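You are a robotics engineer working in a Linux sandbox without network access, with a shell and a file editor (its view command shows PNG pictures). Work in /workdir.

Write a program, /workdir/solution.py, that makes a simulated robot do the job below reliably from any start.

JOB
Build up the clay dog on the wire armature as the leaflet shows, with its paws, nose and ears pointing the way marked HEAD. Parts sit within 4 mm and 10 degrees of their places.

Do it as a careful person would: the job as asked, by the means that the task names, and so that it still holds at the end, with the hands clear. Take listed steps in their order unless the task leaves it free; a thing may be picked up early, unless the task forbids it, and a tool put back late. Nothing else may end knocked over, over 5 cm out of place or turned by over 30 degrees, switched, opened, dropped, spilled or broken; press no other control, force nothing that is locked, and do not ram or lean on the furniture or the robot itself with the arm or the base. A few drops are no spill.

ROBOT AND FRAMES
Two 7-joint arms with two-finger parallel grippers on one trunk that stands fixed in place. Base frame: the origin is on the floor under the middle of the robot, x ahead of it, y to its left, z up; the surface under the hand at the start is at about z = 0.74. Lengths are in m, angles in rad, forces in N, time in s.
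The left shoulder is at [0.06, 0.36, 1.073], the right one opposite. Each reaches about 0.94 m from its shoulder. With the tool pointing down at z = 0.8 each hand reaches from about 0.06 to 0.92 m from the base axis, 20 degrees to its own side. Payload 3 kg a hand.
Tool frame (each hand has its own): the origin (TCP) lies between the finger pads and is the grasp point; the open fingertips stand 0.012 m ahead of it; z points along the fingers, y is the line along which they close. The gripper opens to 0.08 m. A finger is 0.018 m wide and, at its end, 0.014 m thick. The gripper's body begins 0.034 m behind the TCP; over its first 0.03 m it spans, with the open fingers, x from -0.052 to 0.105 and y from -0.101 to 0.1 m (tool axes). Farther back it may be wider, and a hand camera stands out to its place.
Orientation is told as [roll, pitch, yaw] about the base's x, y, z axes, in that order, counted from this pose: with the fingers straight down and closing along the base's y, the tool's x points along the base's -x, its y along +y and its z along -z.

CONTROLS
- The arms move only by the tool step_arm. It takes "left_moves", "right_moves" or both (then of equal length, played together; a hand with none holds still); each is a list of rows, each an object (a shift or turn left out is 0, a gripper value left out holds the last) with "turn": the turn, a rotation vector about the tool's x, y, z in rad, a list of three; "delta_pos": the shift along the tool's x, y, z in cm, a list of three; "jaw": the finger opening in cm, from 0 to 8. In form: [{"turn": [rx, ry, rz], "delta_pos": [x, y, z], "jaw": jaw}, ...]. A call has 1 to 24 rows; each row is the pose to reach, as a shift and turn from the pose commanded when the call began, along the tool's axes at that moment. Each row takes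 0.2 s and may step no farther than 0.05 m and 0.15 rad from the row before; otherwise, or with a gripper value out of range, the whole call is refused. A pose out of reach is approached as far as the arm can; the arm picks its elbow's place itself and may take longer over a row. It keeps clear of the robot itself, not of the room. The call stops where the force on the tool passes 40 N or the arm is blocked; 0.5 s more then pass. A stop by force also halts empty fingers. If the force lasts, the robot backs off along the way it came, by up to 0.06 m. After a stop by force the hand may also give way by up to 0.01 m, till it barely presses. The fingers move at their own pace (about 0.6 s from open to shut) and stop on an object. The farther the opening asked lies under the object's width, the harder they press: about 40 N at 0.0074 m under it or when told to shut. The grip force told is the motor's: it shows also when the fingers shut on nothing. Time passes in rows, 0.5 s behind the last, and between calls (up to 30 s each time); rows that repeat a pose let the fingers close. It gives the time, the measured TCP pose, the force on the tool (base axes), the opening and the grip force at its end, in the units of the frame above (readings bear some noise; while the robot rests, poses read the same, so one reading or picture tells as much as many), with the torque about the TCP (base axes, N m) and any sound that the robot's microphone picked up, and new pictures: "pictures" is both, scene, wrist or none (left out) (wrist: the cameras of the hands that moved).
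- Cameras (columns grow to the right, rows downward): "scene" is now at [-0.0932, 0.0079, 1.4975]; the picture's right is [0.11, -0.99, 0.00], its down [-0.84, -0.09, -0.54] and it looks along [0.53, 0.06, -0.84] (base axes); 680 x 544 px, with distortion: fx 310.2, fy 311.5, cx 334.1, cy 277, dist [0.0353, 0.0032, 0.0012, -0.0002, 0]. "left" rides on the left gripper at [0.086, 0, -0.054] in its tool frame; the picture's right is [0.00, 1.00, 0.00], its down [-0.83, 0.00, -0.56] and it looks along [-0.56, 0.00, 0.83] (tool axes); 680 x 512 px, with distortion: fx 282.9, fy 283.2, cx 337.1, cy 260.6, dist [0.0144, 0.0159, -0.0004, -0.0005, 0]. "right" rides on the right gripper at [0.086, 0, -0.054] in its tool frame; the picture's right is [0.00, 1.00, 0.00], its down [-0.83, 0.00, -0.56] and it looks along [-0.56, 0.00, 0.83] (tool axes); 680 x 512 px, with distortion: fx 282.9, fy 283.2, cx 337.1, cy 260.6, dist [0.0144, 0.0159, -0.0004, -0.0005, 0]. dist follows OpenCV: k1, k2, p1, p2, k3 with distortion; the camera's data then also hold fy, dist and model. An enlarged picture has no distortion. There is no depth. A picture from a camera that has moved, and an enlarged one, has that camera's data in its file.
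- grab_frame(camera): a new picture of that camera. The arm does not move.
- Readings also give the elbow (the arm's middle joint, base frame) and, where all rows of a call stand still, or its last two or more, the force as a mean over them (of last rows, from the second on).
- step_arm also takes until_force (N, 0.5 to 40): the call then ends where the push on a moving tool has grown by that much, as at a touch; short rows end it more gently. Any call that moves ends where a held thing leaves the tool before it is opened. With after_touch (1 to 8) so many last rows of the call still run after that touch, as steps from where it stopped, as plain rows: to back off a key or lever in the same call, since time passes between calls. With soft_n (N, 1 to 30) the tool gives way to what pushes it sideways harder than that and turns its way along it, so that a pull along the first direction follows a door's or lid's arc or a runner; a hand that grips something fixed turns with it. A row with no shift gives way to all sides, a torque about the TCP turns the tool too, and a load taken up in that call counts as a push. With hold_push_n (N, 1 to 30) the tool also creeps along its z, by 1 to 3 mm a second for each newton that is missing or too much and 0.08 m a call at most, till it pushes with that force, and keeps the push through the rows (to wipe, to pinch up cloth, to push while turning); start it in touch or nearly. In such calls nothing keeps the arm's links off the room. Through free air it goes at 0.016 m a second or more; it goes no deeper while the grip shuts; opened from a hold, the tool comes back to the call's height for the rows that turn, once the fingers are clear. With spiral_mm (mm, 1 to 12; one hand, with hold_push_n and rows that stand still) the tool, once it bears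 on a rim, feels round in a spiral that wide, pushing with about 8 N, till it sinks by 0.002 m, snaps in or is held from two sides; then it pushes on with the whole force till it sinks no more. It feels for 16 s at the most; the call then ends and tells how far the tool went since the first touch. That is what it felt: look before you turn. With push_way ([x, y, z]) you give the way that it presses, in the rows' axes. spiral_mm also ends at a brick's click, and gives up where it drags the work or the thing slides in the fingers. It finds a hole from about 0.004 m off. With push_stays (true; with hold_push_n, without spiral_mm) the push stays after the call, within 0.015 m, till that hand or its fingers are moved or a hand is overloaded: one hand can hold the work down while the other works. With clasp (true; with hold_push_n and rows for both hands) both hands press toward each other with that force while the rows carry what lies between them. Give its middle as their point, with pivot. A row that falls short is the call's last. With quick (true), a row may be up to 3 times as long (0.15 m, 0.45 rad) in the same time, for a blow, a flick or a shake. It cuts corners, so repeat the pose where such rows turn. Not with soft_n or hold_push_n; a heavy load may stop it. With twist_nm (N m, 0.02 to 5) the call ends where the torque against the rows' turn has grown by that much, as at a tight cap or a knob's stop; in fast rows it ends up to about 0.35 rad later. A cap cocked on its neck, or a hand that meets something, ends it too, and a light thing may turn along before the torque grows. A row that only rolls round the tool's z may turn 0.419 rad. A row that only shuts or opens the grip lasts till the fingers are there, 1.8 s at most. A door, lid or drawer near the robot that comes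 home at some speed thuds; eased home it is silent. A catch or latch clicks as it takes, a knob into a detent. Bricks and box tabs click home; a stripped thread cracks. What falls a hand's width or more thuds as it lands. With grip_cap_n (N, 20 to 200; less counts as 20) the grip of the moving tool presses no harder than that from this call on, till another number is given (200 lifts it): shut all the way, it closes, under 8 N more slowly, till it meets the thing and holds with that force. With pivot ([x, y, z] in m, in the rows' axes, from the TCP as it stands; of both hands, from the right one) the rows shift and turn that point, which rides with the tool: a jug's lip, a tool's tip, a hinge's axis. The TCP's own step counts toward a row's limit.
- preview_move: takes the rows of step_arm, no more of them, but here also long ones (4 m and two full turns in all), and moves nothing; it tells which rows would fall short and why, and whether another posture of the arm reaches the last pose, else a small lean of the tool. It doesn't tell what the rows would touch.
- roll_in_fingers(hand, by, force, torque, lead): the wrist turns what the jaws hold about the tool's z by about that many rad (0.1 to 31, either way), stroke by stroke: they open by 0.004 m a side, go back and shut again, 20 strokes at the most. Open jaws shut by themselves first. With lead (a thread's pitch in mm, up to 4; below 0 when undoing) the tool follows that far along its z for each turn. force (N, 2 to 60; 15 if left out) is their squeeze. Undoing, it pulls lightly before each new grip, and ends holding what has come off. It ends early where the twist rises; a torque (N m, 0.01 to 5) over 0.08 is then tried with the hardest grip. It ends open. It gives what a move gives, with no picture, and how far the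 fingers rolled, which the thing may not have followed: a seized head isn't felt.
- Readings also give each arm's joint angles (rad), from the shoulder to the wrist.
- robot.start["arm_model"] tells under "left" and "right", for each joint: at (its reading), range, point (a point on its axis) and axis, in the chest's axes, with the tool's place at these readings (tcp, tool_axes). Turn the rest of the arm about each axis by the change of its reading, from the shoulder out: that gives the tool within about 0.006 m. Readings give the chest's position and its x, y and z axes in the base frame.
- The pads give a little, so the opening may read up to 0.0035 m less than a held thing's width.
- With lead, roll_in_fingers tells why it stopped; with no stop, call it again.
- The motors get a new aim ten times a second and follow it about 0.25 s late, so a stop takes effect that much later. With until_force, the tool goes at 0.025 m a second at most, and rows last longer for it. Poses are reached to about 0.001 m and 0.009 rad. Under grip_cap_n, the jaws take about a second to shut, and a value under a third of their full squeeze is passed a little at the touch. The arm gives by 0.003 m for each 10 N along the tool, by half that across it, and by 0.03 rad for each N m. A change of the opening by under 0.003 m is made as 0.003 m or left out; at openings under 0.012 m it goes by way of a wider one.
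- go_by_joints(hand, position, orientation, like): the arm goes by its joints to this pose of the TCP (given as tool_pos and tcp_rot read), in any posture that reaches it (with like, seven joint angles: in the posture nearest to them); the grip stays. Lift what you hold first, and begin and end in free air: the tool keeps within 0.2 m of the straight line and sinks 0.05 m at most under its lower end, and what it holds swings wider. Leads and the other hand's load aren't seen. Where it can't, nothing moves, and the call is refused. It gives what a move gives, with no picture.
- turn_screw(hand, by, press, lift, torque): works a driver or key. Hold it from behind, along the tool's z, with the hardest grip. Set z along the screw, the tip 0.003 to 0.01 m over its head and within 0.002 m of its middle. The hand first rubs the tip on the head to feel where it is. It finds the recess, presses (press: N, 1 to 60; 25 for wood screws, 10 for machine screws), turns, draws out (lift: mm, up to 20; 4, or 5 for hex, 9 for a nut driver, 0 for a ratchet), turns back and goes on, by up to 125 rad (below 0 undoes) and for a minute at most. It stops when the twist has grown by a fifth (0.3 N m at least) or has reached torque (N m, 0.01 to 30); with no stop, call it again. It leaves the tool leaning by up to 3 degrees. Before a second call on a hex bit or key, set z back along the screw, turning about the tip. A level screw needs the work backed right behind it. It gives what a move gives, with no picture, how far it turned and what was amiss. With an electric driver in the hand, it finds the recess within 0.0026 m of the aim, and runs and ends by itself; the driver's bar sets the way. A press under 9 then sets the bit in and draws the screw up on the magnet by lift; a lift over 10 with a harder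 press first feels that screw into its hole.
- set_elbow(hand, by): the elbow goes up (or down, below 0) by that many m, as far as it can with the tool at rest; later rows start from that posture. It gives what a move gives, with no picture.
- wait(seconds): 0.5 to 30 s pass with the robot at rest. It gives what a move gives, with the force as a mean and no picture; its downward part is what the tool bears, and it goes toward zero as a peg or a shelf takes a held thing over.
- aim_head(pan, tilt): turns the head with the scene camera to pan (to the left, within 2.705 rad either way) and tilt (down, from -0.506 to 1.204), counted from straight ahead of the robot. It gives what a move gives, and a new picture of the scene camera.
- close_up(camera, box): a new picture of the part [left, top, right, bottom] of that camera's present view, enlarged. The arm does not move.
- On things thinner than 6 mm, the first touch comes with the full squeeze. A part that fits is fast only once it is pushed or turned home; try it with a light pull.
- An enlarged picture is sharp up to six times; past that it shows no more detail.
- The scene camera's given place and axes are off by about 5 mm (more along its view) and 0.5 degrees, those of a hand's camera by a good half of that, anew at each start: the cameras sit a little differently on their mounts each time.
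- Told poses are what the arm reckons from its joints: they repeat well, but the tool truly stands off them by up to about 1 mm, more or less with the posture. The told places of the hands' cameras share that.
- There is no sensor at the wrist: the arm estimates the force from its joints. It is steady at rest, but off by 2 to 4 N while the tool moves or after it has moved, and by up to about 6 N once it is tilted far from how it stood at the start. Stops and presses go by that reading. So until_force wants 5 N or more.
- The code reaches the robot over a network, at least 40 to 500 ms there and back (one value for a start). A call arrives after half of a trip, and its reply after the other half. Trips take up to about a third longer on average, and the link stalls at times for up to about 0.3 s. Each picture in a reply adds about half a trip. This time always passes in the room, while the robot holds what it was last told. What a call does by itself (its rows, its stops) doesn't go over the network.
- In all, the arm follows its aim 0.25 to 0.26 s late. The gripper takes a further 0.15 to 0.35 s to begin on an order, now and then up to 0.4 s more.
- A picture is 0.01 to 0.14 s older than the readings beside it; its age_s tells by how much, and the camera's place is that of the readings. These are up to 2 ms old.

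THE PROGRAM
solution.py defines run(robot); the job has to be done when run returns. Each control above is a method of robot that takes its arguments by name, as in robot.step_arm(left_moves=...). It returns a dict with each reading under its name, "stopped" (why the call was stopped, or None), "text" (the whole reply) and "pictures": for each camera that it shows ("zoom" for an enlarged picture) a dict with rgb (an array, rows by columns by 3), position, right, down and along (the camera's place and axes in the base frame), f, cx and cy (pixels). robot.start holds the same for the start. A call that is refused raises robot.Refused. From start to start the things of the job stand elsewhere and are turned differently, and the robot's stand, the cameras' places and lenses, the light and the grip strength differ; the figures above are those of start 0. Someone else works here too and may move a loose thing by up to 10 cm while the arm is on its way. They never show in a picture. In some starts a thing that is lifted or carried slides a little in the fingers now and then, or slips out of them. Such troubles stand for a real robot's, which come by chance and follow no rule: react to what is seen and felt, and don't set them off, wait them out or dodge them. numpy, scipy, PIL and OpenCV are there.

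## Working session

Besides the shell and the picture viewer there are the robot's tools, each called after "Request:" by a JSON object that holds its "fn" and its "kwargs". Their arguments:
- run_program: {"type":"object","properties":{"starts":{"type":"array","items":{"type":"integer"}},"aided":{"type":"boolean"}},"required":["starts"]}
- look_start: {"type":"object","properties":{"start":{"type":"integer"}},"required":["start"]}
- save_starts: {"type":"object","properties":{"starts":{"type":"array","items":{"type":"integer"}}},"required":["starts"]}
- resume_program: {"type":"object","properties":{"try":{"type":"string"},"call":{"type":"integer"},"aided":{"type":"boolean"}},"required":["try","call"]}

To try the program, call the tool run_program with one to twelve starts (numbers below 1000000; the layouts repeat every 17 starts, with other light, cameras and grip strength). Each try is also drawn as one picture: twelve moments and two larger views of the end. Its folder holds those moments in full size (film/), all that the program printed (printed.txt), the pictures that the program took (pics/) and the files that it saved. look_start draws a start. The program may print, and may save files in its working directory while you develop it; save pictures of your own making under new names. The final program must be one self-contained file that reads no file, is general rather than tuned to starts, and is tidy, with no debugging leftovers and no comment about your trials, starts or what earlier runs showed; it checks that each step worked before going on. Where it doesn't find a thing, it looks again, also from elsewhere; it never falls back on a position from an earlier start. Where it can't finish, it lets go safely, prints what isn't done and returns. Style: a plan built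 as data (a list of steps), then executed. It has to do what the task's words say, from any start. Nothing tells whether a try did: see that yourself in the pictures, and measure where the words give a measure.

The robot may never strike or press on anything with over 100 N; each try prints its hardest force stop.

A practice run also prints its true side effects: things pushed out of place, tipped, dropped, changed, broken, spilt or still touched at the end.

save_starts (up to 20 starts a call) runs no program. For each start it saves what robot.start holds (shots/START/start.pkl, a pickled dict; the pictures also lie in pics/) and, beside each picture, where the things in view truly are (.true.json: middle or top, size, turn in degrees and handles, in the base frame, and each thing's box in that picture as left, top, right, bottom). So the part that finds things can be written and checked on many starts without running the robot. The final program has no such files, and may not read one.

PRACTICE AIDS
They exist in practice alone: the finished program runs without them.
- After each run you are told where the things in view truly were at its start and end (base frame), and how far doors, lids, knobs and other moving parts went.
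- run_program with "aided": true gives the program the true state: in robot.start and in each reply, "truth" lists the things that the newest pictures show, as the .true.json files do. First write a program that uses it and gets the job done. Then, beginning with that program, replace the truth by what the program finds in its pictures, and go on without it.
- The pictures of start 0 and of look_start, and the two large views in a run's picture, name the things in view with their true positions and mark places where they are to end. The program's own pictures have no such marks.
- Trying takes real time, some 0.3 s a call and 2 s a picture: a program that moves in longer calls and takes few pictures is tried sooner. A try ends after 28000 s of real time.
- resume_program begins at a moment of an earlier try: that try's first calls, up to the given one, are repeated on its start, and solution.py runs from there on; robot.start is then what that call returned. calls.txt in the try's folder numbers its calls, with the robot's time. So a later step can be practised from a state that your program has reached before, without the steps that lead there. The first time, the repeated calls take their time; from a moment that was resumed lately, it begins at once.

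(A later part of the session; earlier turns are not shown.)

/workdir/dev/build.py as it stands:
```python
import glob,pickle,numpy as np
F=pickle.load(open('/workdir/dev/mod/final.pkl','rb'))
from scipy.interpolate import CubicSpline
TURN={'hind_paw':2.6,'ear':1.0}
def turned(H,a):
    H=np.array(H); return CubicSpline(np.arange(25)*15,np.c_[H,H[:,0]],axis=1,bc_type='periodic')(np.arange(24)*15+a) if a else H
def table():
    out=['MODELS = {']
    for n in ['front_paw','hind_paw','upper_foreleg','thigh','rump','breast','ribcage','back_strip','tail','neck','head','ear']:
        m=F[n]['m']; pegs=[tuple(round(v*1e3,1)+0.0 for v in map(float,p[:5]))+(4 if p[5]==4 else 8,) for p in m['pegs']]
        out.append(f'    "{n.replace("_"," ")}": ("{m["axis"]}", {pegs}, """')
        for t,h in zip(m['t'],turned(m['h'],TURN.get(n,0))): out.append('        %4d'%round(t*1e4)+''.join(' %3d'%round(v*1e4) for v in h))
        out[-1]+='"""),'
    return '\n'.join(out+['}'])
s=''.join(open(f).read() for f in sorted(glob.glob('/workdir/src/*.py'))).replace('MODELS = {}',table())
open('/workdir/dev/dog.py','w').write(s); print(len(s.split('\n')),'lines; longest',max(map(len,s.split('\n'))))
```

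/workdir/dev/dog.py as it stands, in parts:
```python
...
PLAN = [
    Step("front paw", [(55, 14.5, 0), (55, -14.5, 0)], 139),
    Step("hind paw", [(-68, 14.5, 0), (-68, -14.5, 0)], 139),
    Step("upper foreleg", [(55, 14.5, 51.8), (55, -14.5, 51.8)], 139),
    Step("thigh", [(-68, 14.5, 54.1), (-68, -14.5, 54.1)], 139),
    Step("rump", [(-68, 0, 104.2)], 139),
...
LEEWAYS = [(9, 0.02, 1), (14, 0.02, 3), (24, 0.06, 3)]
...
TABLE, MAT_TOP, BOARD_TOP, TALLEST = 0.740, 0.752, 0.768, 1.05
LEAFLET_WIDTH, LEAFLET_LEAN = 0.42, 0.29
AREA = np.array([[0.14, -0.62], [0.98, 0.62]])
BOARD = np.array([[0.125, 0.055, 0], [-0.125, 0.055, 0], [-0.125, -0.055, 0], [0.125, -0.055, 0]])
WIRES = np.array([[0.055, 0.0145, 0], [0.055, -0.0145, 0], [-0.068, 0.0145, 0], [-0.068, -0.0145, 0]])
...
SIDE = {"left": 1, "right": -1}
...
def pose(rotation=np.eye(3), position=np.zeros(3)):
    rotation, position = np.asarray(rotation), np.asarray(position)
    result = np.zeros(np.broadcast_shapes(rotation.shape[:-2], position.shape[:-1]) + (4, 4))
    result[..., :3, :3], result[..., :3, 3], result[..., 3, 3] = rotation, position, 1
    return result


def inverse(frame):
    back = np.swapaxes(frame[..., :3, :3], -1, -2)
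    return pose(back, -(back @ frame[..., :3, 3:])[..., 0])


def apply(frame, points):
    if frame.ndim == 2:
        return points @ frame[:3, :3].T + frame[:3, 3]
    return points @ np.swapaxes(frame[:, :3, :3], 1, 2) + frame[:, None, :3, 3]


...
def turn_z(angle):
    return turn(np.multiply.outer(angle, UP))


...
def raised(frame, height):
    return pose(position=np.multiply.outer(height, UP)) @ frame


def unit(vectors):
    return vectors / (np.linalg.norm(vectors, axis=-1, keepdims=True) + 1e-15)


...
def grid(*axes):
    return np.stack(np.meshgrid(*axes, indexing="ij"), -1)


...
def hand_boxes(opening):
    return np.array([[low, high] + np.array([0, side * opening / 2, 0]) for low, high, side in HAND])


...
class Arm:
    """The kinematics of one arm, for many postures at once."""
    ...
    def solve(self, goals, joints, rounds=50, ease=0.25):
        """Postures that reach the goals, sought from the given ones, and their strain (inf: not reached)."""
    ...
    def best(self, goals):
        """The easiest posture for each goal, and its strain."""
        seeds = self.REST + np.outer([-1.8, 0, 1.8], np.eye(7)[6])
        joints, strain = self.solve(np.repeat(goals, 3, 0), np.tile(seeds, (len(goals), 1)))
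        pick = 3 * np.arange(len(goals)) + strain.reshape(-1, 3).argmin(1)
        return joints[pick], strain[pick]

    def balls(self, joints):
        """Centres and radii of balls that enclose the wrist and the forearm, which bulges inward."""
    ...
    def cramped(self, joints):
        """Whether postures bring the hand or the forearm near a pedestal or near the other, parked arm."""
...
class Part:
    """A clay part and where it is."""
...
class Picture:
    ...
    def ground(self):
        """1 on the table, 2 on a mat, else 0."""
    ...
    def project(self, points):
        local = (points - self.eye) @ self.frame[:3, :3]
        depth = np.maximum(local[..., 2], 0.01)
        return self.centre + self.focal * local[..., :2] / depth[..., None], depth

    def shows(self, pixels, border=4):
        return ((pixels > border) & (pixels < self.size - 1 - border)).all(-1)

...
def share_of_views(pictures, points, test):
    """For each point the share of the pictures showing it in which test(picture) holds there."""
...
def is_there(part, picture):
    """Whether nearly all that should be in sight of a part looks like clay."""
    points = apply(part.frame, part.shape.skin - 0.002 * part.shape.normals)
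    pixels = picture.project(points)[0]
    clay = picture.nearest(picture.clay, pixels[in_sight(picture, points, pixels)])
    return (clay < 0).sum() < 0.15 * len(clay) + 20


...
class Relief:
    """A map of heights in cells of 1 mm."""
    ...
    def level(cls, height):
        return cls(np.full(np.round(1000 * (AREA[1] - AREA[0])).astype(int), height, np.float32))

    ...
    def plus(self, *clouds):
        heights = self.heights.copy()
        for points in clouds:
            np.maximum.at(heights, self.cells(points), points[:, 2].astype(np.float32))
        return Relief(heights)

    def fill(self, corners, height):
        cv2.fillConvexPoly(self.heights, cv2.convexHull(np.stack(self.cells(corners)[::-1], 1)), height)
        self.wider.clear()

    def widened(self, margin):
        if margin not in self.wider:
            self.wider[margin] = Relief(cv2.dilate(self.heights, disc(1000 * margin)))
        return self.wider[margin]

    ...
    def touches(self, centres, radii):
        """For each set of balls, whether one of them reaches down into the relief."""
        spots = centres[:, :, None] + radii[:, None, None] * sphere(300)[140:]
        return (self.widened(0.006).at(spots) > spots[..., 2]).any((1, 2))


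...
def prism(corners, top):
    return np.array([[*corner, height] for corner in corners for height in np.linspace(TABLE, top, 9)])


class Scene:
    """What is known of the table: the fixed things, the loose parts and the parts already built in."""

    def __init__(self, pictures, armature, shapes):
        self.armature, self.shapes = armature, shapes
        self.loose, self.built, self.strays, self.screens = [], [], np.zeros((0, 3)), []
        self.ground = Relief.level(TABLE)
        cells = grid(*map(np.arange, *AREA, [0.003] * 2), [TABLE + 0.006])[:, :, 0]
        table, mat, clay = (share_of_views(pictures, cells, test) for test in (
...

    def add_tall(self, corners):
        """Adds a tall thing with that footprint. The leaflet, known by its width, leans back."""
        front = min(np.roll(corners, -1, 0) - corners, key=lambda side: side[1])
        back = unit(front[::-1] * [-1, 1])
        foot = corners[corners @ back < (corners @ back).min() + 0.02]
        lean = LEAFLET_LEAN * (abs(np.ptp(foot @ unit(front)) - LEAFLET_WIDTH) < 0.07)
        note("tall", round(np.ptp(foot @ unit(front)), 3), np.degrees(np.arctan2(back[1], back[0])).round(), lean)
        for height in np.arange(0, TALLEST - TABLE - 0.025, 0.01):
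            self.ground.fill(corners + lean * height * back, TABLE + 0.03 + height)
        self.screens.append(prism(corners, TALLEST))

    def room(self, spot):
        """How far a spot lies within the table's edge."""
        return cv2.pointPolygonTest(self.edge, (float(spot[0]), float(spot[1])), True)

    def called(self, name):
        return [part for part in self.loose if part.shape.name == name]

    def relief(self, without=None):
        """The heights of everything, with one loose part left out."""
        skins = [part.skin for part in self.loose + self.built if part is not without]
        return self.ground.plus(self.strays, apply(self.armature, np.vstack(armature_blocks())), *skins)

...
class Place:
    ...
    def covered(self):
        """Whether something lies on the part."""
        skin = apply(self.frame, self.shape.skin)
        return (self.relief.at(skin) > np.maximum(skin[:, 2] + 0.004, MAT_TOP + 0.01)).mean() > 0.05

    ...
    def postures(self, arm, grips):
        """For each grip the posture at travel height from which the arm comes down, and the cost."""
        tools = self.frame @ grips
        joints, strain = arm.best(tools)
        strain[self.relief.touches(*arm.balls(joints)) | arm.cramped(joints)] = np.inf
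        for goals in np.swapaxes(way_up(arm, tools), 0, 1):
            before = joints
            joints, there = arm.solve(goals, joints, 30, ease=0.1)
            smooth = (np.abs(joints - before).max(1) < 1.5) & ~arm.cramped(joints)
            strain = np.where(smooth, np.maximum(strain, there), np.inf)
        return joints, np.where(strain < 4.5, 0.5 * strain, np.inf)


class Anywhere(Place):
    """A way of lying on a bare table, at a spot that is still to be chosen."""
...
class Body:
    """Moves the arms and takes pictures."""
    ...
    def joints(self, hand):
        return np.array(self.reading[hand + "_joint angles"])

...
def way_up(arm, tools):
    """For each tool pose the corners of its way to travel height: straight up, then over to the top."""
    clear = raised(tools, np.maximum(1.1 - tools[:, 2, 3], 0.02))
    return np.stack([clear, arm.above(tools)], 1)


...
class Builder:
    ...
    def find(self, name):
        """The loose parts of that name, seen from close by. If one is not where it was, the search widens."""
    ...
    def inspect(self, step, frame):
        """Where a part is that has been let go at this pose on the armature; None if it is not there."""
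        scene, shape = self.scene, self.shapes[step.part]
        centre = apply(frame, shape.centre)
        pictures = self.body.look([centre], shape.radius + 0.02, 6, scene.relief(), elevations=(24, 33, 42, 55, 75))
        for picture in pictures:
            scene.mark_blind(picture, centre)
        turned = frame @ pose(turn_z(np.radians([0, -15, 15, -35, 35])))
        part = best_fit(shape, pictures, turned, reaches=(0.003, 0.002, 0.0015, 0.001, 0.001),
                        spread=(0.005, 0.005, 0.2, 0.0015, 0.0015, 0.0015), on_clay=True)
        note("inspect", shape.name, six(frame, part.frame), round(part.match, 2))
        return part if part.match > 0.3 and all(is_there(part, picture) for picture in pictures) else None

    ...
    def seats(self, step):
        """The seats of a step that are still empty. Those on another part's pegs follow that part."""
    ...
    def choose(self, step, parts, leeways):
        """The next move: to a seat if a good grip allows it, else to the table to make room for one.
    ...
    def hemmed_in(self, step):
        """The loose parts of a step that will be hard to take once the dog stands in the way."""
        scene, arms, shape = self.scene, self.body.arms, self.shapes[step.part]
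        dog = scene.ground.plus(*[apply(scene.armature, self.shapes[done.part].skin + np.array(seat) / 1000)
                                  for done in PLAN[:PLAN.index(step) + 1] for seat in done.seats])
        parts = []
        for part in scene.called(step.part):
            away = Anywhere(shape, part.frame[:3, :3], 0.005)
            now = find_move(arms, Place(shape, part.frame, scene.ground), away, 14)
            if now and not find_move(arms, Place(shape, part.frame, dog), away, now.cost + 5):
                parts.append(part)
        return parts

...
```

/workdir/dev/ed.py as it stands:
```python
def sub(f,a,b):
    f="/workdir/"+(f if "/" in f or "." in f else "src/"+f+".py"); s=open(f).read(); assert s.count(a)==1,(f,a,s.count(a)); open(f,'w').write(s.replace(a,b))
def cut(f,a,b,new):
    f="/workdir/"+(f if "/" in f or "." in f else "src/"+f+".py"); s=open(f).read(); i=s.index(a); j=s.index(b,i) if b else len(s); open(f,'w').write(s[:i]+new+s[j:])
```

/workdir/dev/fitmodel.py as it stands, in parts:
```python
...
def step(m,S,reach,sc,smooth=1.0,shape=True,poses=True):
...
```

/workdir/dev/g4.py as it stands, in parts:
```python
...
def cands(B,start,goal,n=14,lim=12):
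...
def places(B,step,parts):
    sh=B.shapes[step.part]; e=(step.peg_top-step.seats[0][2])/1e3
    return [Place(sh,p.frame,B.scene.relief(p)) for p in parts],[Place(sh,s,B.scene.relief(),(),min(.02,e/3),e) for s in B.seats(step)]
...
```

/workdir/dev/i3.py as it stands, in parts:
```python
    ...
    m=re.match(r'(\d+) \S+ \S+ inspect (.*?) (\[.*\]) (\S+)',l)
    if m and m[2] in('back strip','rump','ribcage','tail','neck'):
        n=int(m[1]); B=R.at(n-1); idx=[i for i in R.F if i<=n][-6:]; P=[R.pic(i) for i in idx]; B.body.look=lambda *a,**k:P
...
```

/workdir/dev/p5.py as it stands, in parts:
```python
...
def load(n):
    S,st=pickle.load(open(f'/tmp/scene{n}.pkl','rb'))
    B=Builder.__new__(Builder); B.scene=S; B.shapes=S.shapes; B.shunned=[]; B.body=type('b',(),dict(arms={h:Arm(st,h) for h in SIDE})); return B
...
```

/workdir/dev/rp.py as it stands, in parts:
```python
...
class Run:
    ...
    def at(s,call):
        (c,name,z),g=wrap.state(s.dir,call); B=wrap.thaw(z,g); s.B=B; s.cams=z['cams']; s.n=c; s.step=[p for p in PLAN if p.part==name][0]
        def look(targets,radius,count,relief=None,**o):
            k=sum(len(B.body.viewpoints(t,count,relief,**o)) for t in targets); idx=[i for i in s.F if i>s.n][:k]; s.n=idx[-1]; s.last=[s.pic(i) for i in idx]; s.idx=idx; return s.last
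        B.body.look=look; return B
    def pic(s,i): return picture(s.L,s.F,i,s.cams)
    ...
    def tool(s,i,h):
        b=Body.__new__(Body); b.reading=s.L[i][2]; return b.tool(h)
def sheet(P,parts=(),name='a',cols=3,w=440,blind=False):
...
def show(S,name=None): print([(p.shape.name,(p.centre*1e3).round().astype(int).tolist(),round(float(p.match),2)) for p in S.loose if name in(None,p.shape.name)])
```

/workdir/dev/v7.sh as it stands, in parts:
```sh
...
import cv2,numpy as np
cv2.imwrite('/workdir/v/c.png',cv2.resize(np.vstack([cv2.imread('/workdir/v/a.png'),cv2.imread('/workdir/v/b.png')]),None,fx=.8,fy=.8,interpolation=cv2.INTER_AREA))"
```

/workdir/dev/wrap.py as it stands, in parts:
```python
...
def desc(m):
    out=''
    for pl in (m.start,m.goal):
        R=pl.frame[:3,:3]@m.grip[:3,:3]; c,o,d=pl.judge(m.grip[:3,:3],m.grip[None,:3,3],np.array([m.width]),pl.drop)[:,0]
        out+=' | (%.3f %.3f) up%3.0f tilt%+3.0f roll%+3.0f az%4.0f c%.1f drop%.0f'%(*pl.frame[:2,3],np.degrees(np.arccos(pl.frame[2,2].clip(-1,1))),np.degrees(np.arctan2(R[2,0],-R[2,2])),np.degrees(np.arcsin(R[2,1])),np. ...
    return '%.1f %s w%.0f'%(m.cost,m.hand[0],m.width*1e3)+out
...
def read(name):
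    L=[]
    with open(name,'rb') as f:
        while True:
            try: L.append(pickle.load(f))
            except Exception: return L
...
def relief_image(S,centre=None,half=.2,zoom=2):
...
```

```bash
cd /workdir/dev; export OMP_NUM_THREADS=1 OPENBLAS_NUM_THREADS=1; cat > w1.py <<'E'
from rp import *
np.set_printoptions(precision=3)
R=Run(sys.argv[1]); a,b=int(sys.argv[2]),int(sys.argv[3]); h=sys.argv[4]; B=R.at(a); arm=B.body.arms[h]; skin=np.vstack([p.skin for p in B.scene.built])
for i in range(a,b):
    n,k,r=R.L[i]
    if isinstance(r,str) or h+'_tool_pos' not in r: print(i,n); continue
    q=np.array(r[h+'_joint angles']); T=R.tool(i,h); c,rad=arm.balls(q[None]); d=[np.linalg.norm(skin-x,axis=1).min()-y for x,y in zip(c[0],rad)]
    loc=apply(inverse(T),skin); bx=hand_boxes(r[h+'_grip_width']); db=[np.linalg.norm(np.maximum(np.maximum(l-loc,loc-u),0),axis=1) for l,u in bx]
    k=np.argmin([x.min() for x in db])
    print(i,n,T[:3,3],'balls',(np.array(d)*1e3).round().astype(int),'box',k,round(db[k].min()*1e3),loc[db[k].argmin()],q.round(2),[t['yaw'] for t in r.get('truth') or [] if t['name']=='clay head'],r[h+'_wrist_force'])
E
python3 w1.py 155 1418 1431 left; ls ../runs/017_start155/film | tail -5
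```

```text
1418 close_up
1419 go_by_joints [0.218 0.236 1.19 ] balls [372 426 464 464 521 566 622 687] box 1 315 [-0.267 -0.119  0.168] [ 0.32 -1.2   0.18  2.63  0.16  1.7   0.41] [-88.0] [-0.1, 0.7, -0.3]
1420 wait [0.218 0.236 1.19 ] balls [372 426 464 464 521 566 622 687] box 1 315 [-0.267 -0.118  0.169] [ 0.32 -1.2   0.18  2.63  0.16  1.7   0.41] [-88.0] [-0.2, 0.6, -0.3]
1421 close_up
1422 go_by_joints [0.475 0.232 1.19 ] balls [288 357 350 340 388 429 486 549] box 0 185 [-0.058  0.044  0.19 ] [ 0.18 -0.39  0.    2.18  0.27  1.38 -1.74] [-88.0] [-1.2, 0.4, 0.2]
1423 step_arm [0.474 0.234 0.857] balls [ 38  83  86  45 117 192 281 355] box 9 30 [-0.078  0.039 -0.104] [ 0.24  0.1   0.02  2.59  0.53  0.52 -2.07] [-88.0] [1.0, -0.1, 0.3]
1424 close_up
1425 step_arm [0.475 0.232 0.774] balls [ 51  52  42 -18  41 112 201 271] box 9 55 [-0.101  0.042 -0.177] [ 0.18  0.37  0.12  2.52  0.72  0.34 -2.27] [-88.0] [0.0, -1.0, 1.2]
1426 step_arm [0.475 0.232 0.758] balls [ 60  52  40 -27  29  98 187 255] box 9 63 [-0.111  0.051 -0.104] [ 0.17  0.42  0.14  2.5   0.76  0.3  -2.31] [-97.0] [0.5, 0.7, 1.4]
1427 step_arm [0.475 0.232 0.758] balls [ 60  52  40 -27  29  98 187 255] box 9 64 [-0.112  0.051 -0.104] [ 0.17  0.42  0.14  2.5   0.76  0.3  -2.31] [-98.0] [0.7, 0.7, 1.4]
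1428 wait [0.475 0.232 0.758] balls [ 60  52  40 -27  29  98 187 255] box 9 64 [-0.112  0.051 -0.104] [ 0.17  0.42  0.14  2.5   0.76  0.3  -2.31] [-98.0] [0.7, 0.7, 1.4]
1429 step_arm [0.474 0.232 0.788] balls [ 45  53  48  -7  53 126 215 285] box 9 49 [-0.096  0.041 -0.166] [ 0.19  0.32  0.11  2.54  0.69  0.36 -2.24] [-98.0] [0.6, 1.0, -1.8]
1430 step_arm [0.473 0.232 1.191] balls [288 357 351 341 389 430 487 550] box 0 186 [-0.057  0.046  0.19 ] [ 0.18 -0.39  0.    2.18  0.27  1.39 -1.74] [-98.0] [1.2, 0.5, 0.2]
07_1253s.png
08_1549s.png
09_2115s.png
10_2471s.png
11_2746s.png
```

```bash
cd /workdir/dev; export OMP_NUM_THREADS=1 OPENBLAS_NUM_THREADS=1; cat > w2.py <<'E'
from rp import *
np.set_printoptions(precision=2)
D={'left':[],'right':[]}
for d in sorted(glob.glob('/workdir/runs/01[67]_*')):
    L=wrap.read(d+'/rec.pkl'); last={}
    for i,(n,k,r) in enumerate(L):
        if isinstance(r,str): continue
        if n=='go_by_joints': last[k['hand']]=i
        for h in SIDE:
            m=k.get(h+'_moves') if n=='step_arm' else None
            if m and len(m)==1 and set(m[0])=={'jaw'} and h in last:
                j=last.pop(h); b=Body.__new__(Body); b.reading=r; T=b.tool(h); q=b.joints(h); b.reading=L[j][2]; q0=b.joints(h)
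                mids=[L[x][2][h+'_joint angles'] for x in range(j,i) if L[x][0]=='step_arm']
                if T[2,3]<1.1 and mids: D[h].append((T,q,q0,np.array(mids[0])))
pickle.dump((D,L[0][2]),open('/tmp/post.pkl','wb'))
E
python3 w2.py; cat > w3.py <<'E'
from rp import *
np.set_printoptions(precision=2)
D,st=pickle.load(open('/tmp/post.pkl','rb'))
for h in SIDE:
    arm=Arm(st,h); T,q,q0,q1=map(np.array,zip(*D[h])); print(h,len(T))
    def rep(name,p):
        e=np.linalg.norm(arm.balls(p)[0]-arm.balls(q)[0],axis=2)[:,:6].max(1)*1e3; print('%-12s'%name,np.percentile(e,[50,90,99,100]).round(),'dq',(p-q).std(0))
    rep('best',arm.best(T)[0]); W=way_up(arm,T)
    for ease in (0,.02,.1):
        p=q0
        for g in (W[:,0],raised(T,(W[:,0,2,3]-T[:,2,3])/2),T): p=arm.solve(g,p,20,ease=ease)[0]
        rep('follow %g'%ease,p)
    rep('from mid',arm.solve(T,q1,20,ease=0)[0])
    print('q2 actual',np.percentile(q[:,2],[0,5,50,95,100]),'top',np.percentile(q0[:,2],[0,5,50,95,100]),'change',np.percentile(q[:,2]-q0[:,2],[0,5,50,95,100]))
E
python3 w3.py
```

```text
left 341
best         [ 6. 18. 34. 53.] dq [0.14 0.01 0.13 0.01 0.09 0.03 0.06]
follow 0     [ 1.  6. 19. 58.] dq [0.1  0.02 0.1  0.   0.03 0.03 0.02]
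follow 0.02  [ 2.  5. 17. 42.] dq [0.09 0.01 0.08 0.   0.03 0.02 0.02]
follow 0.1   [ 4. 12. 22. 41.] dq [0.11 0.01 0.11 0.   0.05 0.03 0.03]
from mid     [ 1.  3.  5. 10.] dq [0.02 0.   0.02 0.   0.01 0.01 0.01]
q2 actual [-0.39 -0.09  0.12  0.28  1.06] top [-0.31 -0.09  0.14  0.34  0.56] change [-0.32 -0.15 -0.02  0.07  1.37]
right 388
best         [ 7. 19. 34. 98.] dq [0.13 0.02 0.14 0.01 0.1  0.04 0.29]
follow 0     [ 2.  6. 16. 74.] dq [0.05 0.01 0.06 0.   0.04 0.02 0.02]
follow 0.02  [ 2.  5. 17. 79.] dq [0.05 0.01 0.06 0.   0.05 0.02 0.02]
follow 0.1   [ 4. 15. 26. 89.] dq [0.09 0.01 0.1  0.01 0.07 0.04 0.04]
from mid     [ 1.  2.  4. 12.] dq [0.02 0.   0.02 0.   0.01 0.   0.01]
q2 actual [-0.34 -0.04  0.1   0.29  0.82] top [-0.33 -0.07  0.14  0.33  0.5 ] change [-0.24 -0.14 -0.03  0.08  0.71]
```

```bash
cd /workdir/dev; export OMP_NUM_THREADS=1 OPENBLAS_NUM_THREADS=1; python3 - <<'E'
from ed import *
cut('k_plan','        tools = self.frame @ grips\n','        return joints, np.where(strain < 4.5','''        tools = self.frame @ grips
        clear, top = np.swapaxes(way_up(arm, tools), 0, 1)
        joints, strain = arm.best(tools)
        visited = []
        for goals, ease in ((clear, 0.1), (top, 0.1), (clear, 0.02), (tools, 0.02)):
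            visited.append(joints)
            joints, there = arm.solve(goals, joints, 24, ease)
            smooth = (np.abs(joints - visited[-1]).max(1) < 1.5) & ~arm.cramped(joints)
            strain = np.where(smooth, np.maximum(strain, there), np.inf)
        strain[self.relief.touches(*arm.balls(joints))] = np.inf
''')
sub('k_plan','return joints, np.where(strain < 4.5','return visited[2], np.where(strain < 4.5')
E
python3 build.py; cat > w4.py <<'E'
from rp import *
np.set_printoptions(precision=2)
D,st=pickle.load(open('/tmp/post.pkl','rb'))
for h in SIDE:
    arm=Arm(st,h); T,q,q0,q1=map(np.array,zip(*D[h])); clear,top=np.swapaxes(way_up(arm,T),0,1); p=q0
    for g in (clear,T): p,s=arm.solve(g,p,24,.02)
    e=np.linalg.norm(arm.balls(p)[0]-arm.balls(q)[0],axis=2)[:,:6].max(1)*1e3; print(np.percentile(e,[50,90,99,100]).round(),np.isinf(s).mean(),(s>4.5).mean())
R=Run('156'); B=R.at(1100); idx=[i for i in R.F if i<=1113][-6:]; P=[R.pic(i) for i in idx]; B.body.look=lambda *a,**k:P
q=Part(B.shapes['back strip'],B.seats(R.step)[0]); B.inspect(R.step,q.frame); print([is_there(q,p) for p in P]); sheet(P,[q],'a')
R=Run('168'); B=R.at(1145); parts=B.find('breast'); show(B.scene,'breast')
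cv2.imwrite('/workdir/v/c.png',wrap.relief_image(B.scene,parts[0].centre,.22,1.5)); sheet(R.last,parts,'b')
E
python3 w4.py
```

```text
1880 lines; longest 161
[  2.   5.  18. 115.] 0.0 0.005865102639296188
[ 2.  6. 19. 79.] 0.002577319587628866 0.002577319587628866
[np.True_, np.True_, np.True_, np.True_, np.False_, np.True_]
[('breast', [773, -87, 767], 0.66)]
```

View /workdir/v/a.png

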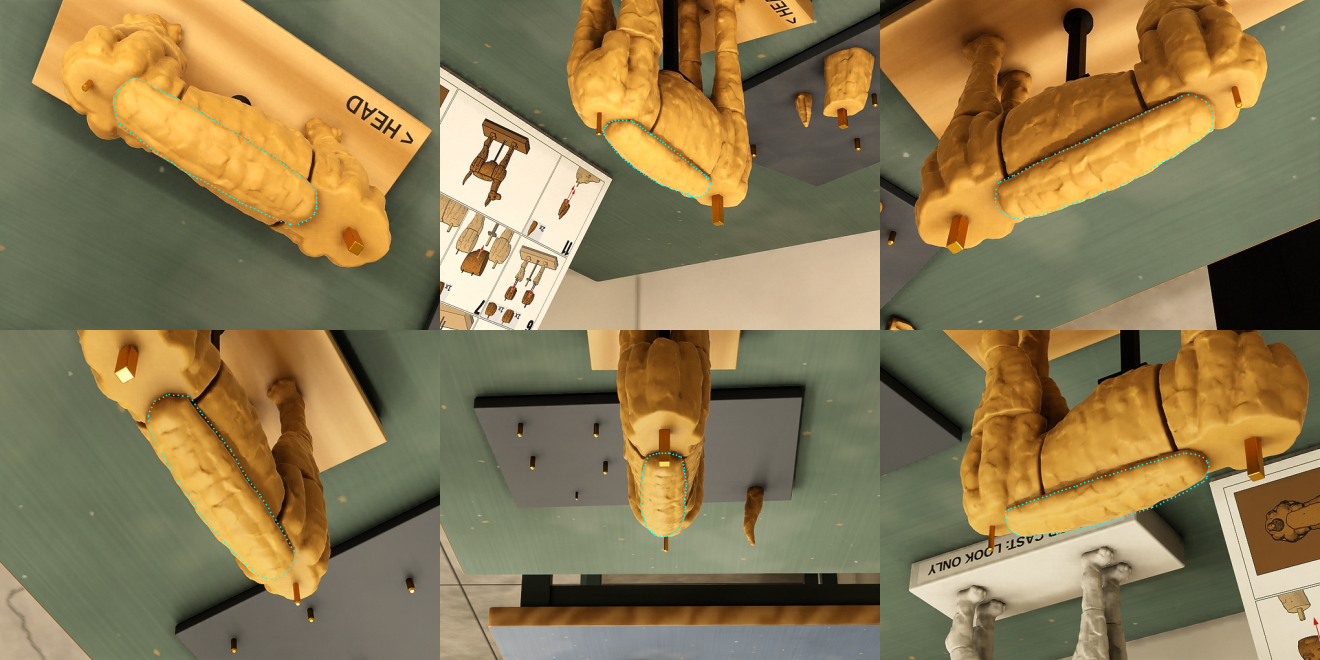

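View /workdir/v/b.png

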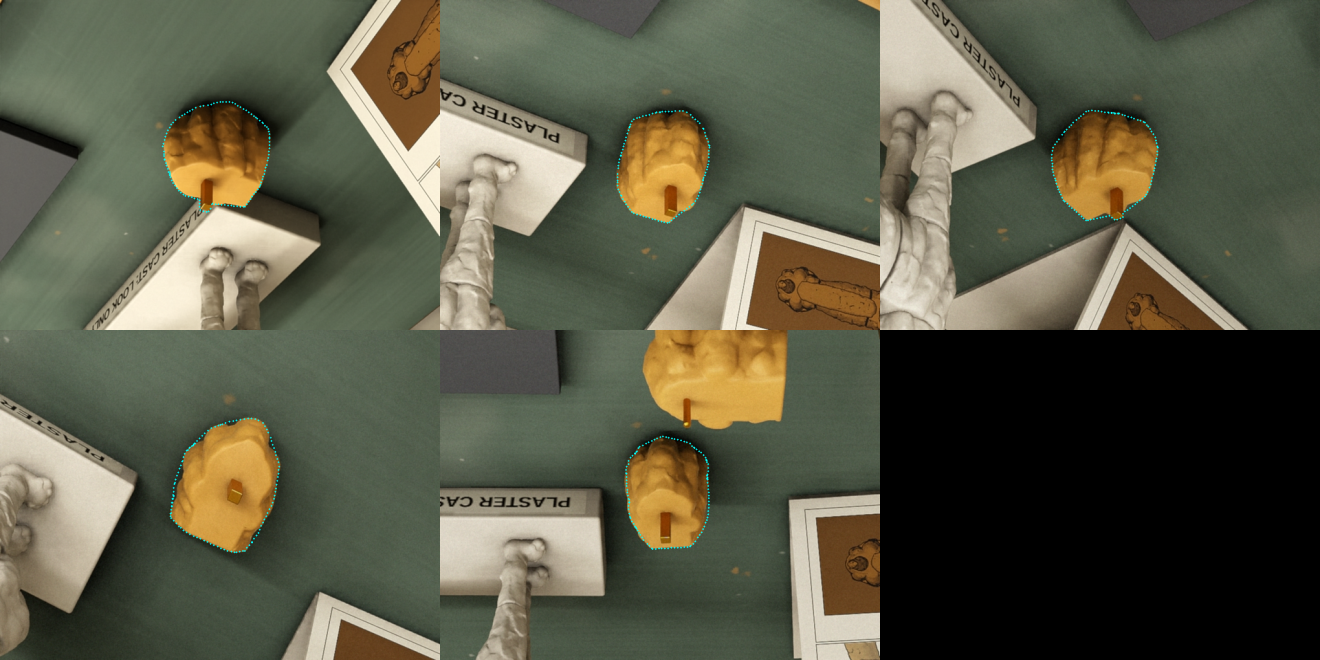

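View /workdir/v/c.png

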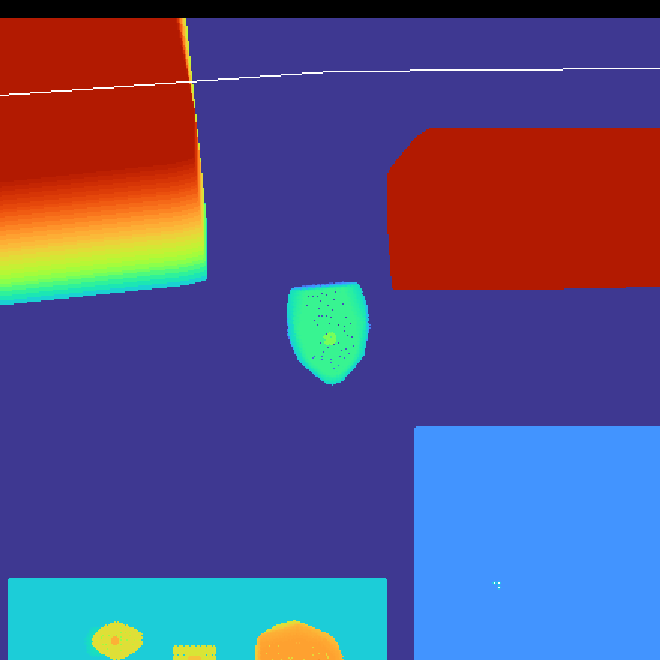

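```bash
cd /workdir/dev; export OMP_NUM_THREADS=1 OPENBLAS_NUM_THREADS=1; python3 - <<'E'
from ed import *
sub('p_build','all(is_there(part, picture) for picture in pictures) else None','np.mean([is_there(part, picture) for picture in pictures]) > 0.4 else None')
E
python3 build.py; cat > d3.py <<'E'
from g4 import *
np.set_printoptions(precision=3)
R=Run('168'); B=R.at(1145); S,G=places(B,R.step,B.find('breast')); 
a=Anywhere(S[0].shape,np.eye(3),.01); pl=S[0]; print(pl.covered(),len(B.scene.strays))
ms=cands(B,pl,a,20,30)
for m in ms[:8]:
  for arm in B.body.arms.values():
    T=(pl.frame@m.grip)[None]; q,st=arm.best(T); c,r=arm.balls(q)
    print(st,[int(pl.relief.touches(c[:,[i]],r[[i]])[0]) for i in range(8)],arm.cramped(q),c[0,[0,2,3]].ravel())
E
python3 d3.py
```

```text
1880 lines; longest 161
False 70
grip 1.7 lean 2.5 l inf 0.0 r inf 0.0 4.2 l w51 | up  0 tilt+60 roll -0 az-175 c0.0 drop0 | up  0 tilt+60 roll +0 az  -0 c0.0 drop0
grip 1.8 lean 1.5 l inf 0.0 r inf 0.0 3.3 l w51 | up  0 tilt+45 roll -0 az-175 c0.0 drop0 | up  0 tilt+45 roll +0 az  -0 c0.0 drop0
grip 2.2 lean 1.5 l inf 0.0 r inf 0.0 3.7 l w51 | up  0 tilt+45 roll -0 az 178 c0.0 drop0 | up  0 tilt+45 roll +0 az  -8 c0.0 drop0
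grip 2.2 lean 2.5 l inf 0.0 r inf 0.0 4.7 l w51 | up  0 tilt+60 roll -0 az 178 c0.0 drop0 | up  0 tilt+60 roll +0 az  -8 c0.0 drop0
grip 2.3 lean 2.5 l inf 0.0 r inf 0.0 4.8 l w51 | up  0 tilt+60 roll -0 az-167 c0.0 drop0 | up  0 tilt+60 roll +0 az   7 c0.0 drop0
grip 2.4 lean 1.5 l inf 0.0 r inf 0.0 3.8 l w51 | up  0 tilt+45 roll -0 az-167 c0.0 drop0 | up  0 tilt+45 roll +0 az   7 c0.0 drop0
grip 2.6 lean 0.7 l inf 0.0 r inf 0.0 3.2 l w50 | up  0 tilt+30 roll -0 az-175 c0.0 drop0 | up  0 tilt+30 roll +0 az  -0 c0.0 drop0
grip 2.8 lean 0.7 l inf 0.0 r inf 0.0 3.5 l w50 | up  0 tilt-30 roll +0 az   5 c0.0 drop0 | up  0 tilt-30 roll +0 az 180 c0.0 drop0
grip 3.2 lean 0.7 l inf 0.0 r inf 0.0 3.8 l w49 | up  0 tilt+30 roll -0 az-167 c0.0 drop0 | up  0 tilt+30 roll +0 az   7 c0.0 drop0
grip 3.2 lean 0.7 l inf 0.0 r inf 0.0 3.9 l w50 | up  0 tilt-30 roll +0 az  13 c0.0 drop0 | up  0 tilt-30 roll +0 az-173 c0.0 drop0
grip 3.8 lean 0.7 l inf 0.0 r inf 0.0 4.5 l w50 | up  0 tilt+30 roll -0 az 178 c0.0 drop0 | up  0 tilt+30 roll +0 az  -8 c0.0 drop0
grip 3.9 lean 1.5 l inf 0.0 r inf 0.0 5.3 l w46 | up  0 tilt-45 roll +0 az   5 c0.0 drop0 | up  0 tilt-45 roll +0 az 180 c0.0 drop0
grip 4.1 lean 1.5 l inf 0.0 r inf 0.0 7.7 l w47 | up  0 tilt-45 roll +0 az  13 c2.2 drop0 | up  0 tilt-45 roll +0 az-173 c0.0 drop0
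grip 4.1 lean 2.5 l inf 0.0 r inf 0.0 7.3 l w52 | up  0 tilt+60 roll -0 az-160 c0.7 drop0 | up  0 tilt+60 roll +0 az  15 c0.0 drop0
grip 4.1 lean 3.2 l inf 0.0 r inf 0.0 7.3 l w64 | up  0 tilt+45 roll-15 az 140 c0.0 drop0 | up  0 tilt+45 roll-15 az -45 c0.0 drop0
grip 4.5 lean 2.5 l inf 0.0 r inf 0.0 7.0 l w52 | up  0 tilt+60 roll -0 az 170 c0.0 drop0 | up  0 tilt+60 roll +0 az -15 c0.0 drop0
grip 4.6 lean 1.5 l inf 0.0 r inf 0.0 6.0 l w50 | up  0 tilt+45 roll -0 az-160 c0.0 drop0 | up  0 tilt+45 roll +0 az  15 c0.0 drop0
grip 4.6 lean 1.5 l inf 0.0 r inf 0.0 6.0 l w53 | up  0 tilt+45 roll -0 az 170 c0.0 drop0 | up  0 tilt+45 roll +0 az -15 c0.0 drop0
grip 4.7 lean 4.2 l inf 0.0 r inf 0.0 8.9 l w64 | up  0 tilt+60 roll-15 az 140 c0.0 drop0 | up  0 tilt+60 roll-15 az -45 c0.0 drop0
grip 4.7 lean 4.1 l inf 0.0 r inf 0.0 8.9 l w52 | up  0 tilt+60 roll+15 az-174 c0.0 drop0 | up  0 tilt+60 roll+15 az  -0 c0.0 drop0
[2.602] [0, 1, 1, 1, 1, 0, 0, 0] [False] [ 0.638 -0.101  0.85   0.603 -0.028  0.917  0.567  0.006  0.861]
[6.945] [0, 1, 0, 0, 0, 0, 0, 0] [False] [ 0.638 -0.101  0.85   0.63  -0.152  0.942  0.615 -0.215  0.905]
[1.616] [0, 1, 1, 1, 1, 0, 0, 0] [False] [ 0.664 -0.099  0.883  0.607 -0.017  0.916  0.555 -0.031  0.863]
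[5.686] [0, 1, 0, 0, 0, 0, 0, 0] [False] [ 0.664 -0.099  0.883  0.656 -0.181  0.947  0.61  -0.215  0.898]
[2.987] [0, 1, 1, 1, 1, 0, 0, 0] [False] [ 0.657 -0.084  0.877  0.608  0.004  0.906  0.555 -0.008  0.854]
[4.398] [0, 1, 0, 0, 0, 0, 0, 0] [False] [ 0.657 -0.084  0.877  0.642 -0.163  0.944  0.593 -0.194  0.897]
[3.582] [1, 1, 1, 1, 1, 0, 0, 0] [False] [ 0.638 -0.083  0.85   0.615 -0.008  0.921  0.585  0.034  0.867]
[5.488] [1, 1, 0, 0, 0, 0, 0, 0] [False] [ 0.638 -0.083  0.85   0.623 -0.132  0.942  0.6   -0.193  0.905]
[1.937] [0, 1, 1, 1, 1, 0, 0, 0] [False] [ 0.641 -0.119  0.85   0.592 -0.048  0.91   0.552 -0.025  0.851]
[10.432] [0, 1, 0, 0, 0, 0, 0, 0] [False] [ 0.641 -0.119  0.85   0.64  -0.164  0.944  0.636 -0.232  0.912]
[1.1] [0, 0, 1, 1, 1, 0, 0, 0] [False] [ 0.666 -0.113  0.883  0.602 -0.038  0.918  0.552 -0.056  0.866]
[7.118] [0, 0, 0, 0, 0, 0, 0, 0] [False] [ 0.666 -0.113  0.883  0.666 -0.199  0.943  0.623 -0.234  0.893]
[0.753] [0, 0, 1, 1, 1, 0, 0, 0] [False] [ 0.698 -0.095  0.91   0.622 -0.028  0.937  0.571 -0.073  0.905]
[3.948] [0, 0, 0, 1, 1, 0, 0, 0] [False] [ 0.698 -0.095  0.91   0.612 -0.153  0.923  0.57  -0.094  0.903]
[0.888] [0, 0, 1, 1, 1, 0, 0, 0] [False] [ 0.699 -0.095  0.911  0.62  -0.03   0.936  0.571 -0.078  0.905]
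[3.889] [0, 0, 1, 1, 1, 0, 0, 0] [False] [ 0.699 -0.095  0.911  0.604 -0.139  0.919  0.572 -0.073  0.905]
```

```bash
cd /workdir/dev; export OMP_NUM_THREADS=1 OPENBLAS_NUM_THREADS=1; python3 - <<'E'
from ed import *
sub('a_head','LEAFLET_WIDTH, LEAFLET_LEAN = 0.42, 0.29\n','LEAFLET_WIDTH, LEAFLET_LEAN = 0.42, 0.29\nPLINTH = np.array([0.22, 0.088, 0.025])\n')
cut('f_scene','    def add_tall(self, corners):','    def room(self','''    def add_tall(self, corners):
        """Adds a tall thing with that footprint. The leaflet and the plaster cast are known by their width."""
        front = unit(min(np.roll(corners, -1, 0) - corners, key=lambda side: side[1]))
        axes = turn_z(np.arctan2(front[1], front[0]))
        along, depth = (corners @ axes[:2, :2]).T
        foot = along[depth < depth.min() + 0.02]
        lean, top = LEAFLET_LEAN * (abs(np.ptp(foot) - LEAFLET_WIDTH) < 0.07), TALLEST
        if abs(np.ptp(foot) - PLINTH[0]) < 0.015:
            middle = axes @ [foot.min() + np.ptp(foot) / 2, depth.min() + PLINTH[1] / 2, TABLE + PLINTH[2]]
            dog = dog_skin(self.shapes, PLAN) + [0.0065, 0, 0.005]
            self.cast=pose(axes,middle)
            cast = Relief.level(TABLE).plus(*[apply(pose(axes, middle), dog * [way, 1, 1]) for way in (1, -1)])
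            self.ground, top = Relief(np.maximum(self.ground.heights, cast.widened(0.005).heights)), TABLE + 0.03
        for height in np.arange(0, top - TABLE - 0.025, 0.01):
            self.ground.fill(corners + lean * height * axes[:2, 1], TABLE + 0.03 + height)
        self.screens.append(prism(corners, TALLEST))

''')
sub('f_scene','class Scene:','''def dog_skin(shapes, steps):
    """Points on the parts of these steps when they are in place, in the armature's frame."""
    return np.vstack([shapes[step.part].skin + np.array(seat) / 1000 for step in steps for seat in step.seats])


class Scene:''')
cut('p_build','        dog = scene.ground.plus(*[','        parts = []','''        dog = scene.ground.plus(apply(scene.armature, dog_skin(self.shapes, PLAN[:PLAN.index(step) + 1])))
''')
E
python3 build.py; cat > d7.py <<'E'
from rp import *
ims=[]
for run in sys.argv[1:]:
    R=Run(run); Z=wrap.read(R.dir+'/states.pkl'); B=R.at(Z[0][0]); P=[R.pic(i) for i in sorted(R.F)[:36]]
    S=Scene(P,B.scene.armature,B.shapes); np.savez_compressed(R.dir+'/ground.npz',g=S.ground.heights)
    if not hasattr(S,'cast'): print(run,'no cast'); continue
    pts=apply(S.cast,(dog_skin(B.shapes,PLAN)+[.0065,0,0])*[-1,1,1]); P.sort(key=lambda p:-p.shows(p.project(pts)[0]).mean())
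    for p in P[:2]:
        m=np.zeros(p.rgb.shape[:2],np.uint8); px=p.project(pts)[0]; px=px[p.shows(px)].astype(int); m[px[:,1],px[:,0]]=1; m=cv2.morphologyEx(m,cv2.MORPH_CLOSE,np.ones((5,5)))
        im=p.rgb.copy(); cv2.drawContours(im,cv2.findContours(m,cv2.RETR_LIST,cv2.CHAIN_APPROX_NONE)[0],-1,(255,0,0),1); c=px.mean(0).astype(int)
        im=np.pad(im,((200,200),(200,200),(0,0))); ims.append(im[c[1]+40:c[1]+360,c[0]+40:c[0]+360])
ims+=[ims[0]*0]*(-len(ims)%4); cv2.imwrite('/workdir/v/a.png',np.vstack([np.hstack(ims[i:i+4]) for i in range(0,len(ims),4)])[...,::-1])
E
python3 d7.py 168 140 141 159 166 147
```

```text
1891 lines; longest 161
```

View /workdir/v/a.png

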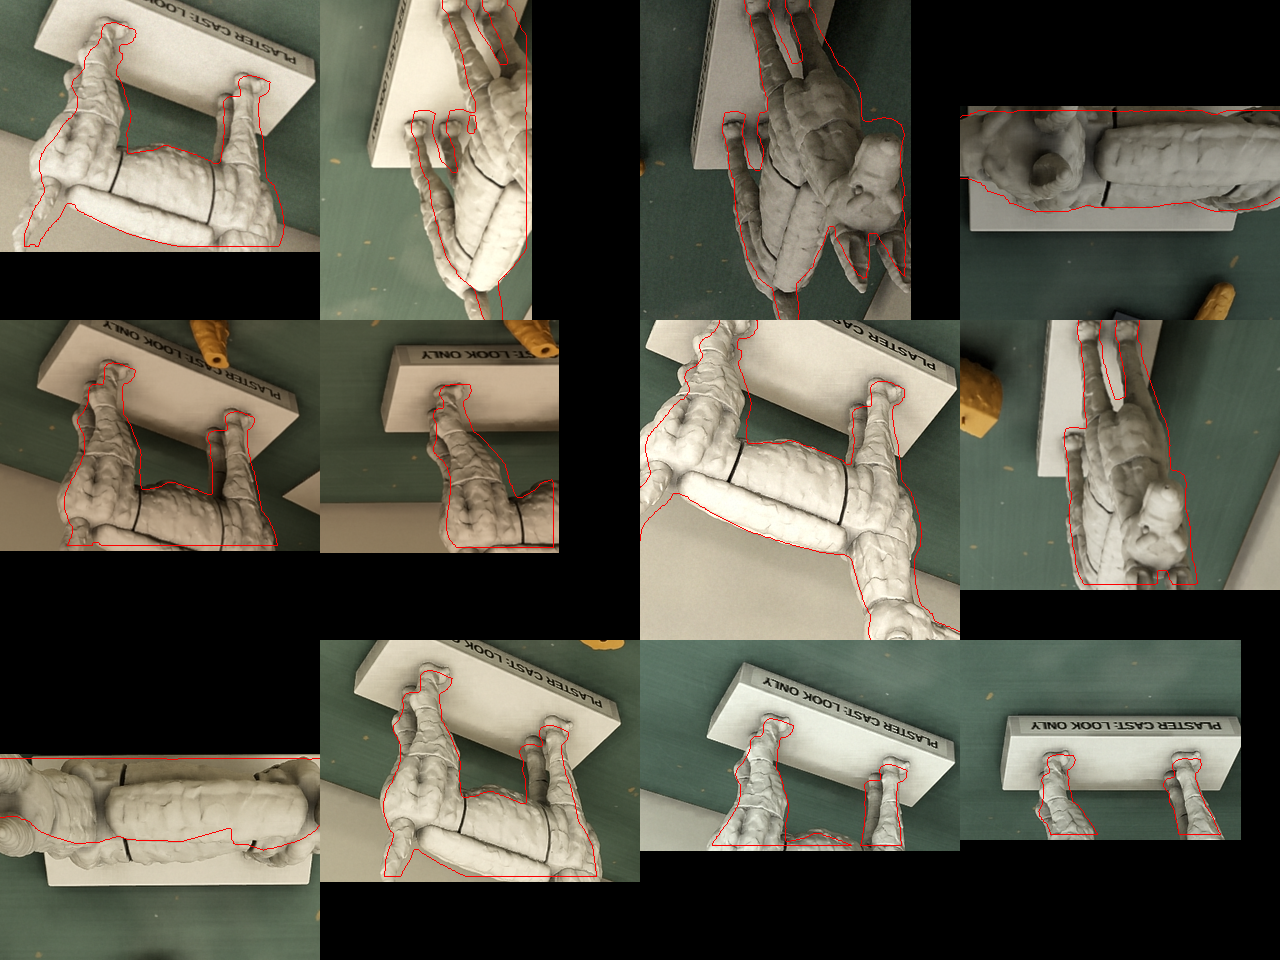

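```bash
cd /workdir/dev; export OMP_NUM_THREADS=1 OPENBLAS_NUM_THREADS=1; python3 - <<'E'
from ed import *
sub('a_head','PLINTH = np.array([0.22, 0.088, 0.025])','PLINTH = np.array([0.22, 0.08, 0.03])')
cut('f_scene','            dog = dog_skin(self.shapes, PLAN) +','        for height in np.arange(0, top','''            dog = dog_skin(self.shapes, PLAN)
            cast = Relief.level(TABLE).plus(*[apply(pose(axes, middle), dog * [way, 1, 1]) for way in (1, -1)])
            self.ground.heights = np.maximum(self.ground.heights, cast.widened(0.005).heights)
            top = middle[2]
''')
E
python3 build.py; cat > d8.py <<'E'
from rp import *
for run in sys.argv[1:]:
    R=Run(run); Z=wrap.read(R.dir+'/states.pkl'); B=R.at(Z[0][0]); P=[R.pic(i) for i in sorted(R.F)[:36]]
    S=Scene(P,B.scene.armature,B.shapes); np.savez_compressed(R.dir+'/ground.npz',g=S.ground.heights); print(run,len(B.scene.loose),(S.ground.heights>1.04).sum(),((S.ground.heights>.9)&(S.ground.heights<1.04)).sum())
E
python3 d8.py 136 137 140 141 144 147 148 155 156 | paste -s & python3 d8.py 159 160 162 163 166 167 168 169 | paste -s; wait
cat > d3.py <<'E'
from g4 import *
R=Run('168'); B=R.at(1145); parts=B.find('breast'); t=time.process_time()
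try: print(wrap.desc(B.choose(R.step,parts,LEEWAYS)))
except Trouble as e: print(e)
print(time.process_time()-t)
E
python3 d3.py
```

```text
1891 lines; longest 161
159 17 279223 569	160 17 245756 699	162 17 53167 18122	163 17 54714 17372	166 17 94311 17085	167 17 51538 17757	168 17 50139 17562	169 17 57363 17079
136 17 81795 20752	137 17 71829 18915	140 17 75873 18677	141 17 60839 18052	144 17 66050 19154	147 17 10657 14004	148 17 40999 16959	155 17 80424 18815	156 17 38279 16831
8.1 r w44 | (0.773 -0.087) up  0 tilt +0 roll +0 az  -2 c0.0 drop0 | (0.401 0.170) up  0 tilt +0 roll +0 az  -2 c0.0 drop0
14.582218864000001
```

```bash
cd /workdir/dev; export OMP_NUM_THREADS=1 OPENBLAS_NUM_THREADS=1; cat > d9.py <<'E'
from rp import *
import dog
ims=[]
for run in sys.argv[1:]:
    R=Run(run); Z=wrap.read(R.dir+'/states.pkl'); B=R.at(Z[0][0]); P=[R.pic(i) for i in sorted(R.F)[:36]]
    cells = grid(*map(np.arange, *AREA, [0.003] * 2), [TABLE + 0.006])[:, :, 0]
    t,m,c=(share_of_views(P,cells,f) for f in (lambda p:p.ground==1,lambda p:p.ground==2,lambda p:p.clay>2))
    S=Scene(P,B.scene.armature,B.shapes); S.loose=B.scene.loose
    a=wrap.relief_image(S,zoom=.4); b=cv2.resize((np.dstack([m,t,c])*255).astype(np.uint8)[::-1,::-1],a.shape[1::-1]); ims.append(np.vstack([a,b]))
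cv2.imwrite('/workdir/v/a.png',np.hstack(ims))
E
python3 d9.py 159 160 166; grep -n -A14 "def share_of_views" ../src/*.py | cut -d- -f3-
```

```text
../src/e_armature.py:13:def share_of_views(pictures, points, test):
    """For each point the share of the pictures showing it in which test(picture) holds there."""
    passed, shown = np.zeros((2,) + points.shape[:-1])
    for picture in pictures:
        pixels = picture.project(points)[0]
        visible = picture.shows(pixels)
        shown += visible
        passed += visible & picture.nearest(test(picture), pixels)
    return passed / np.maximum(shown, 2)


def find_board(pictures):
    """The rough pose of the board, or None."""
    cells = grid(*map(np.arange, *AREA, [0.004] * 2), [BOARD_TOP])[:, :, 0]
    wood = share_of_views(pictures, cells, lambda picture: picture.clay > 2)
```

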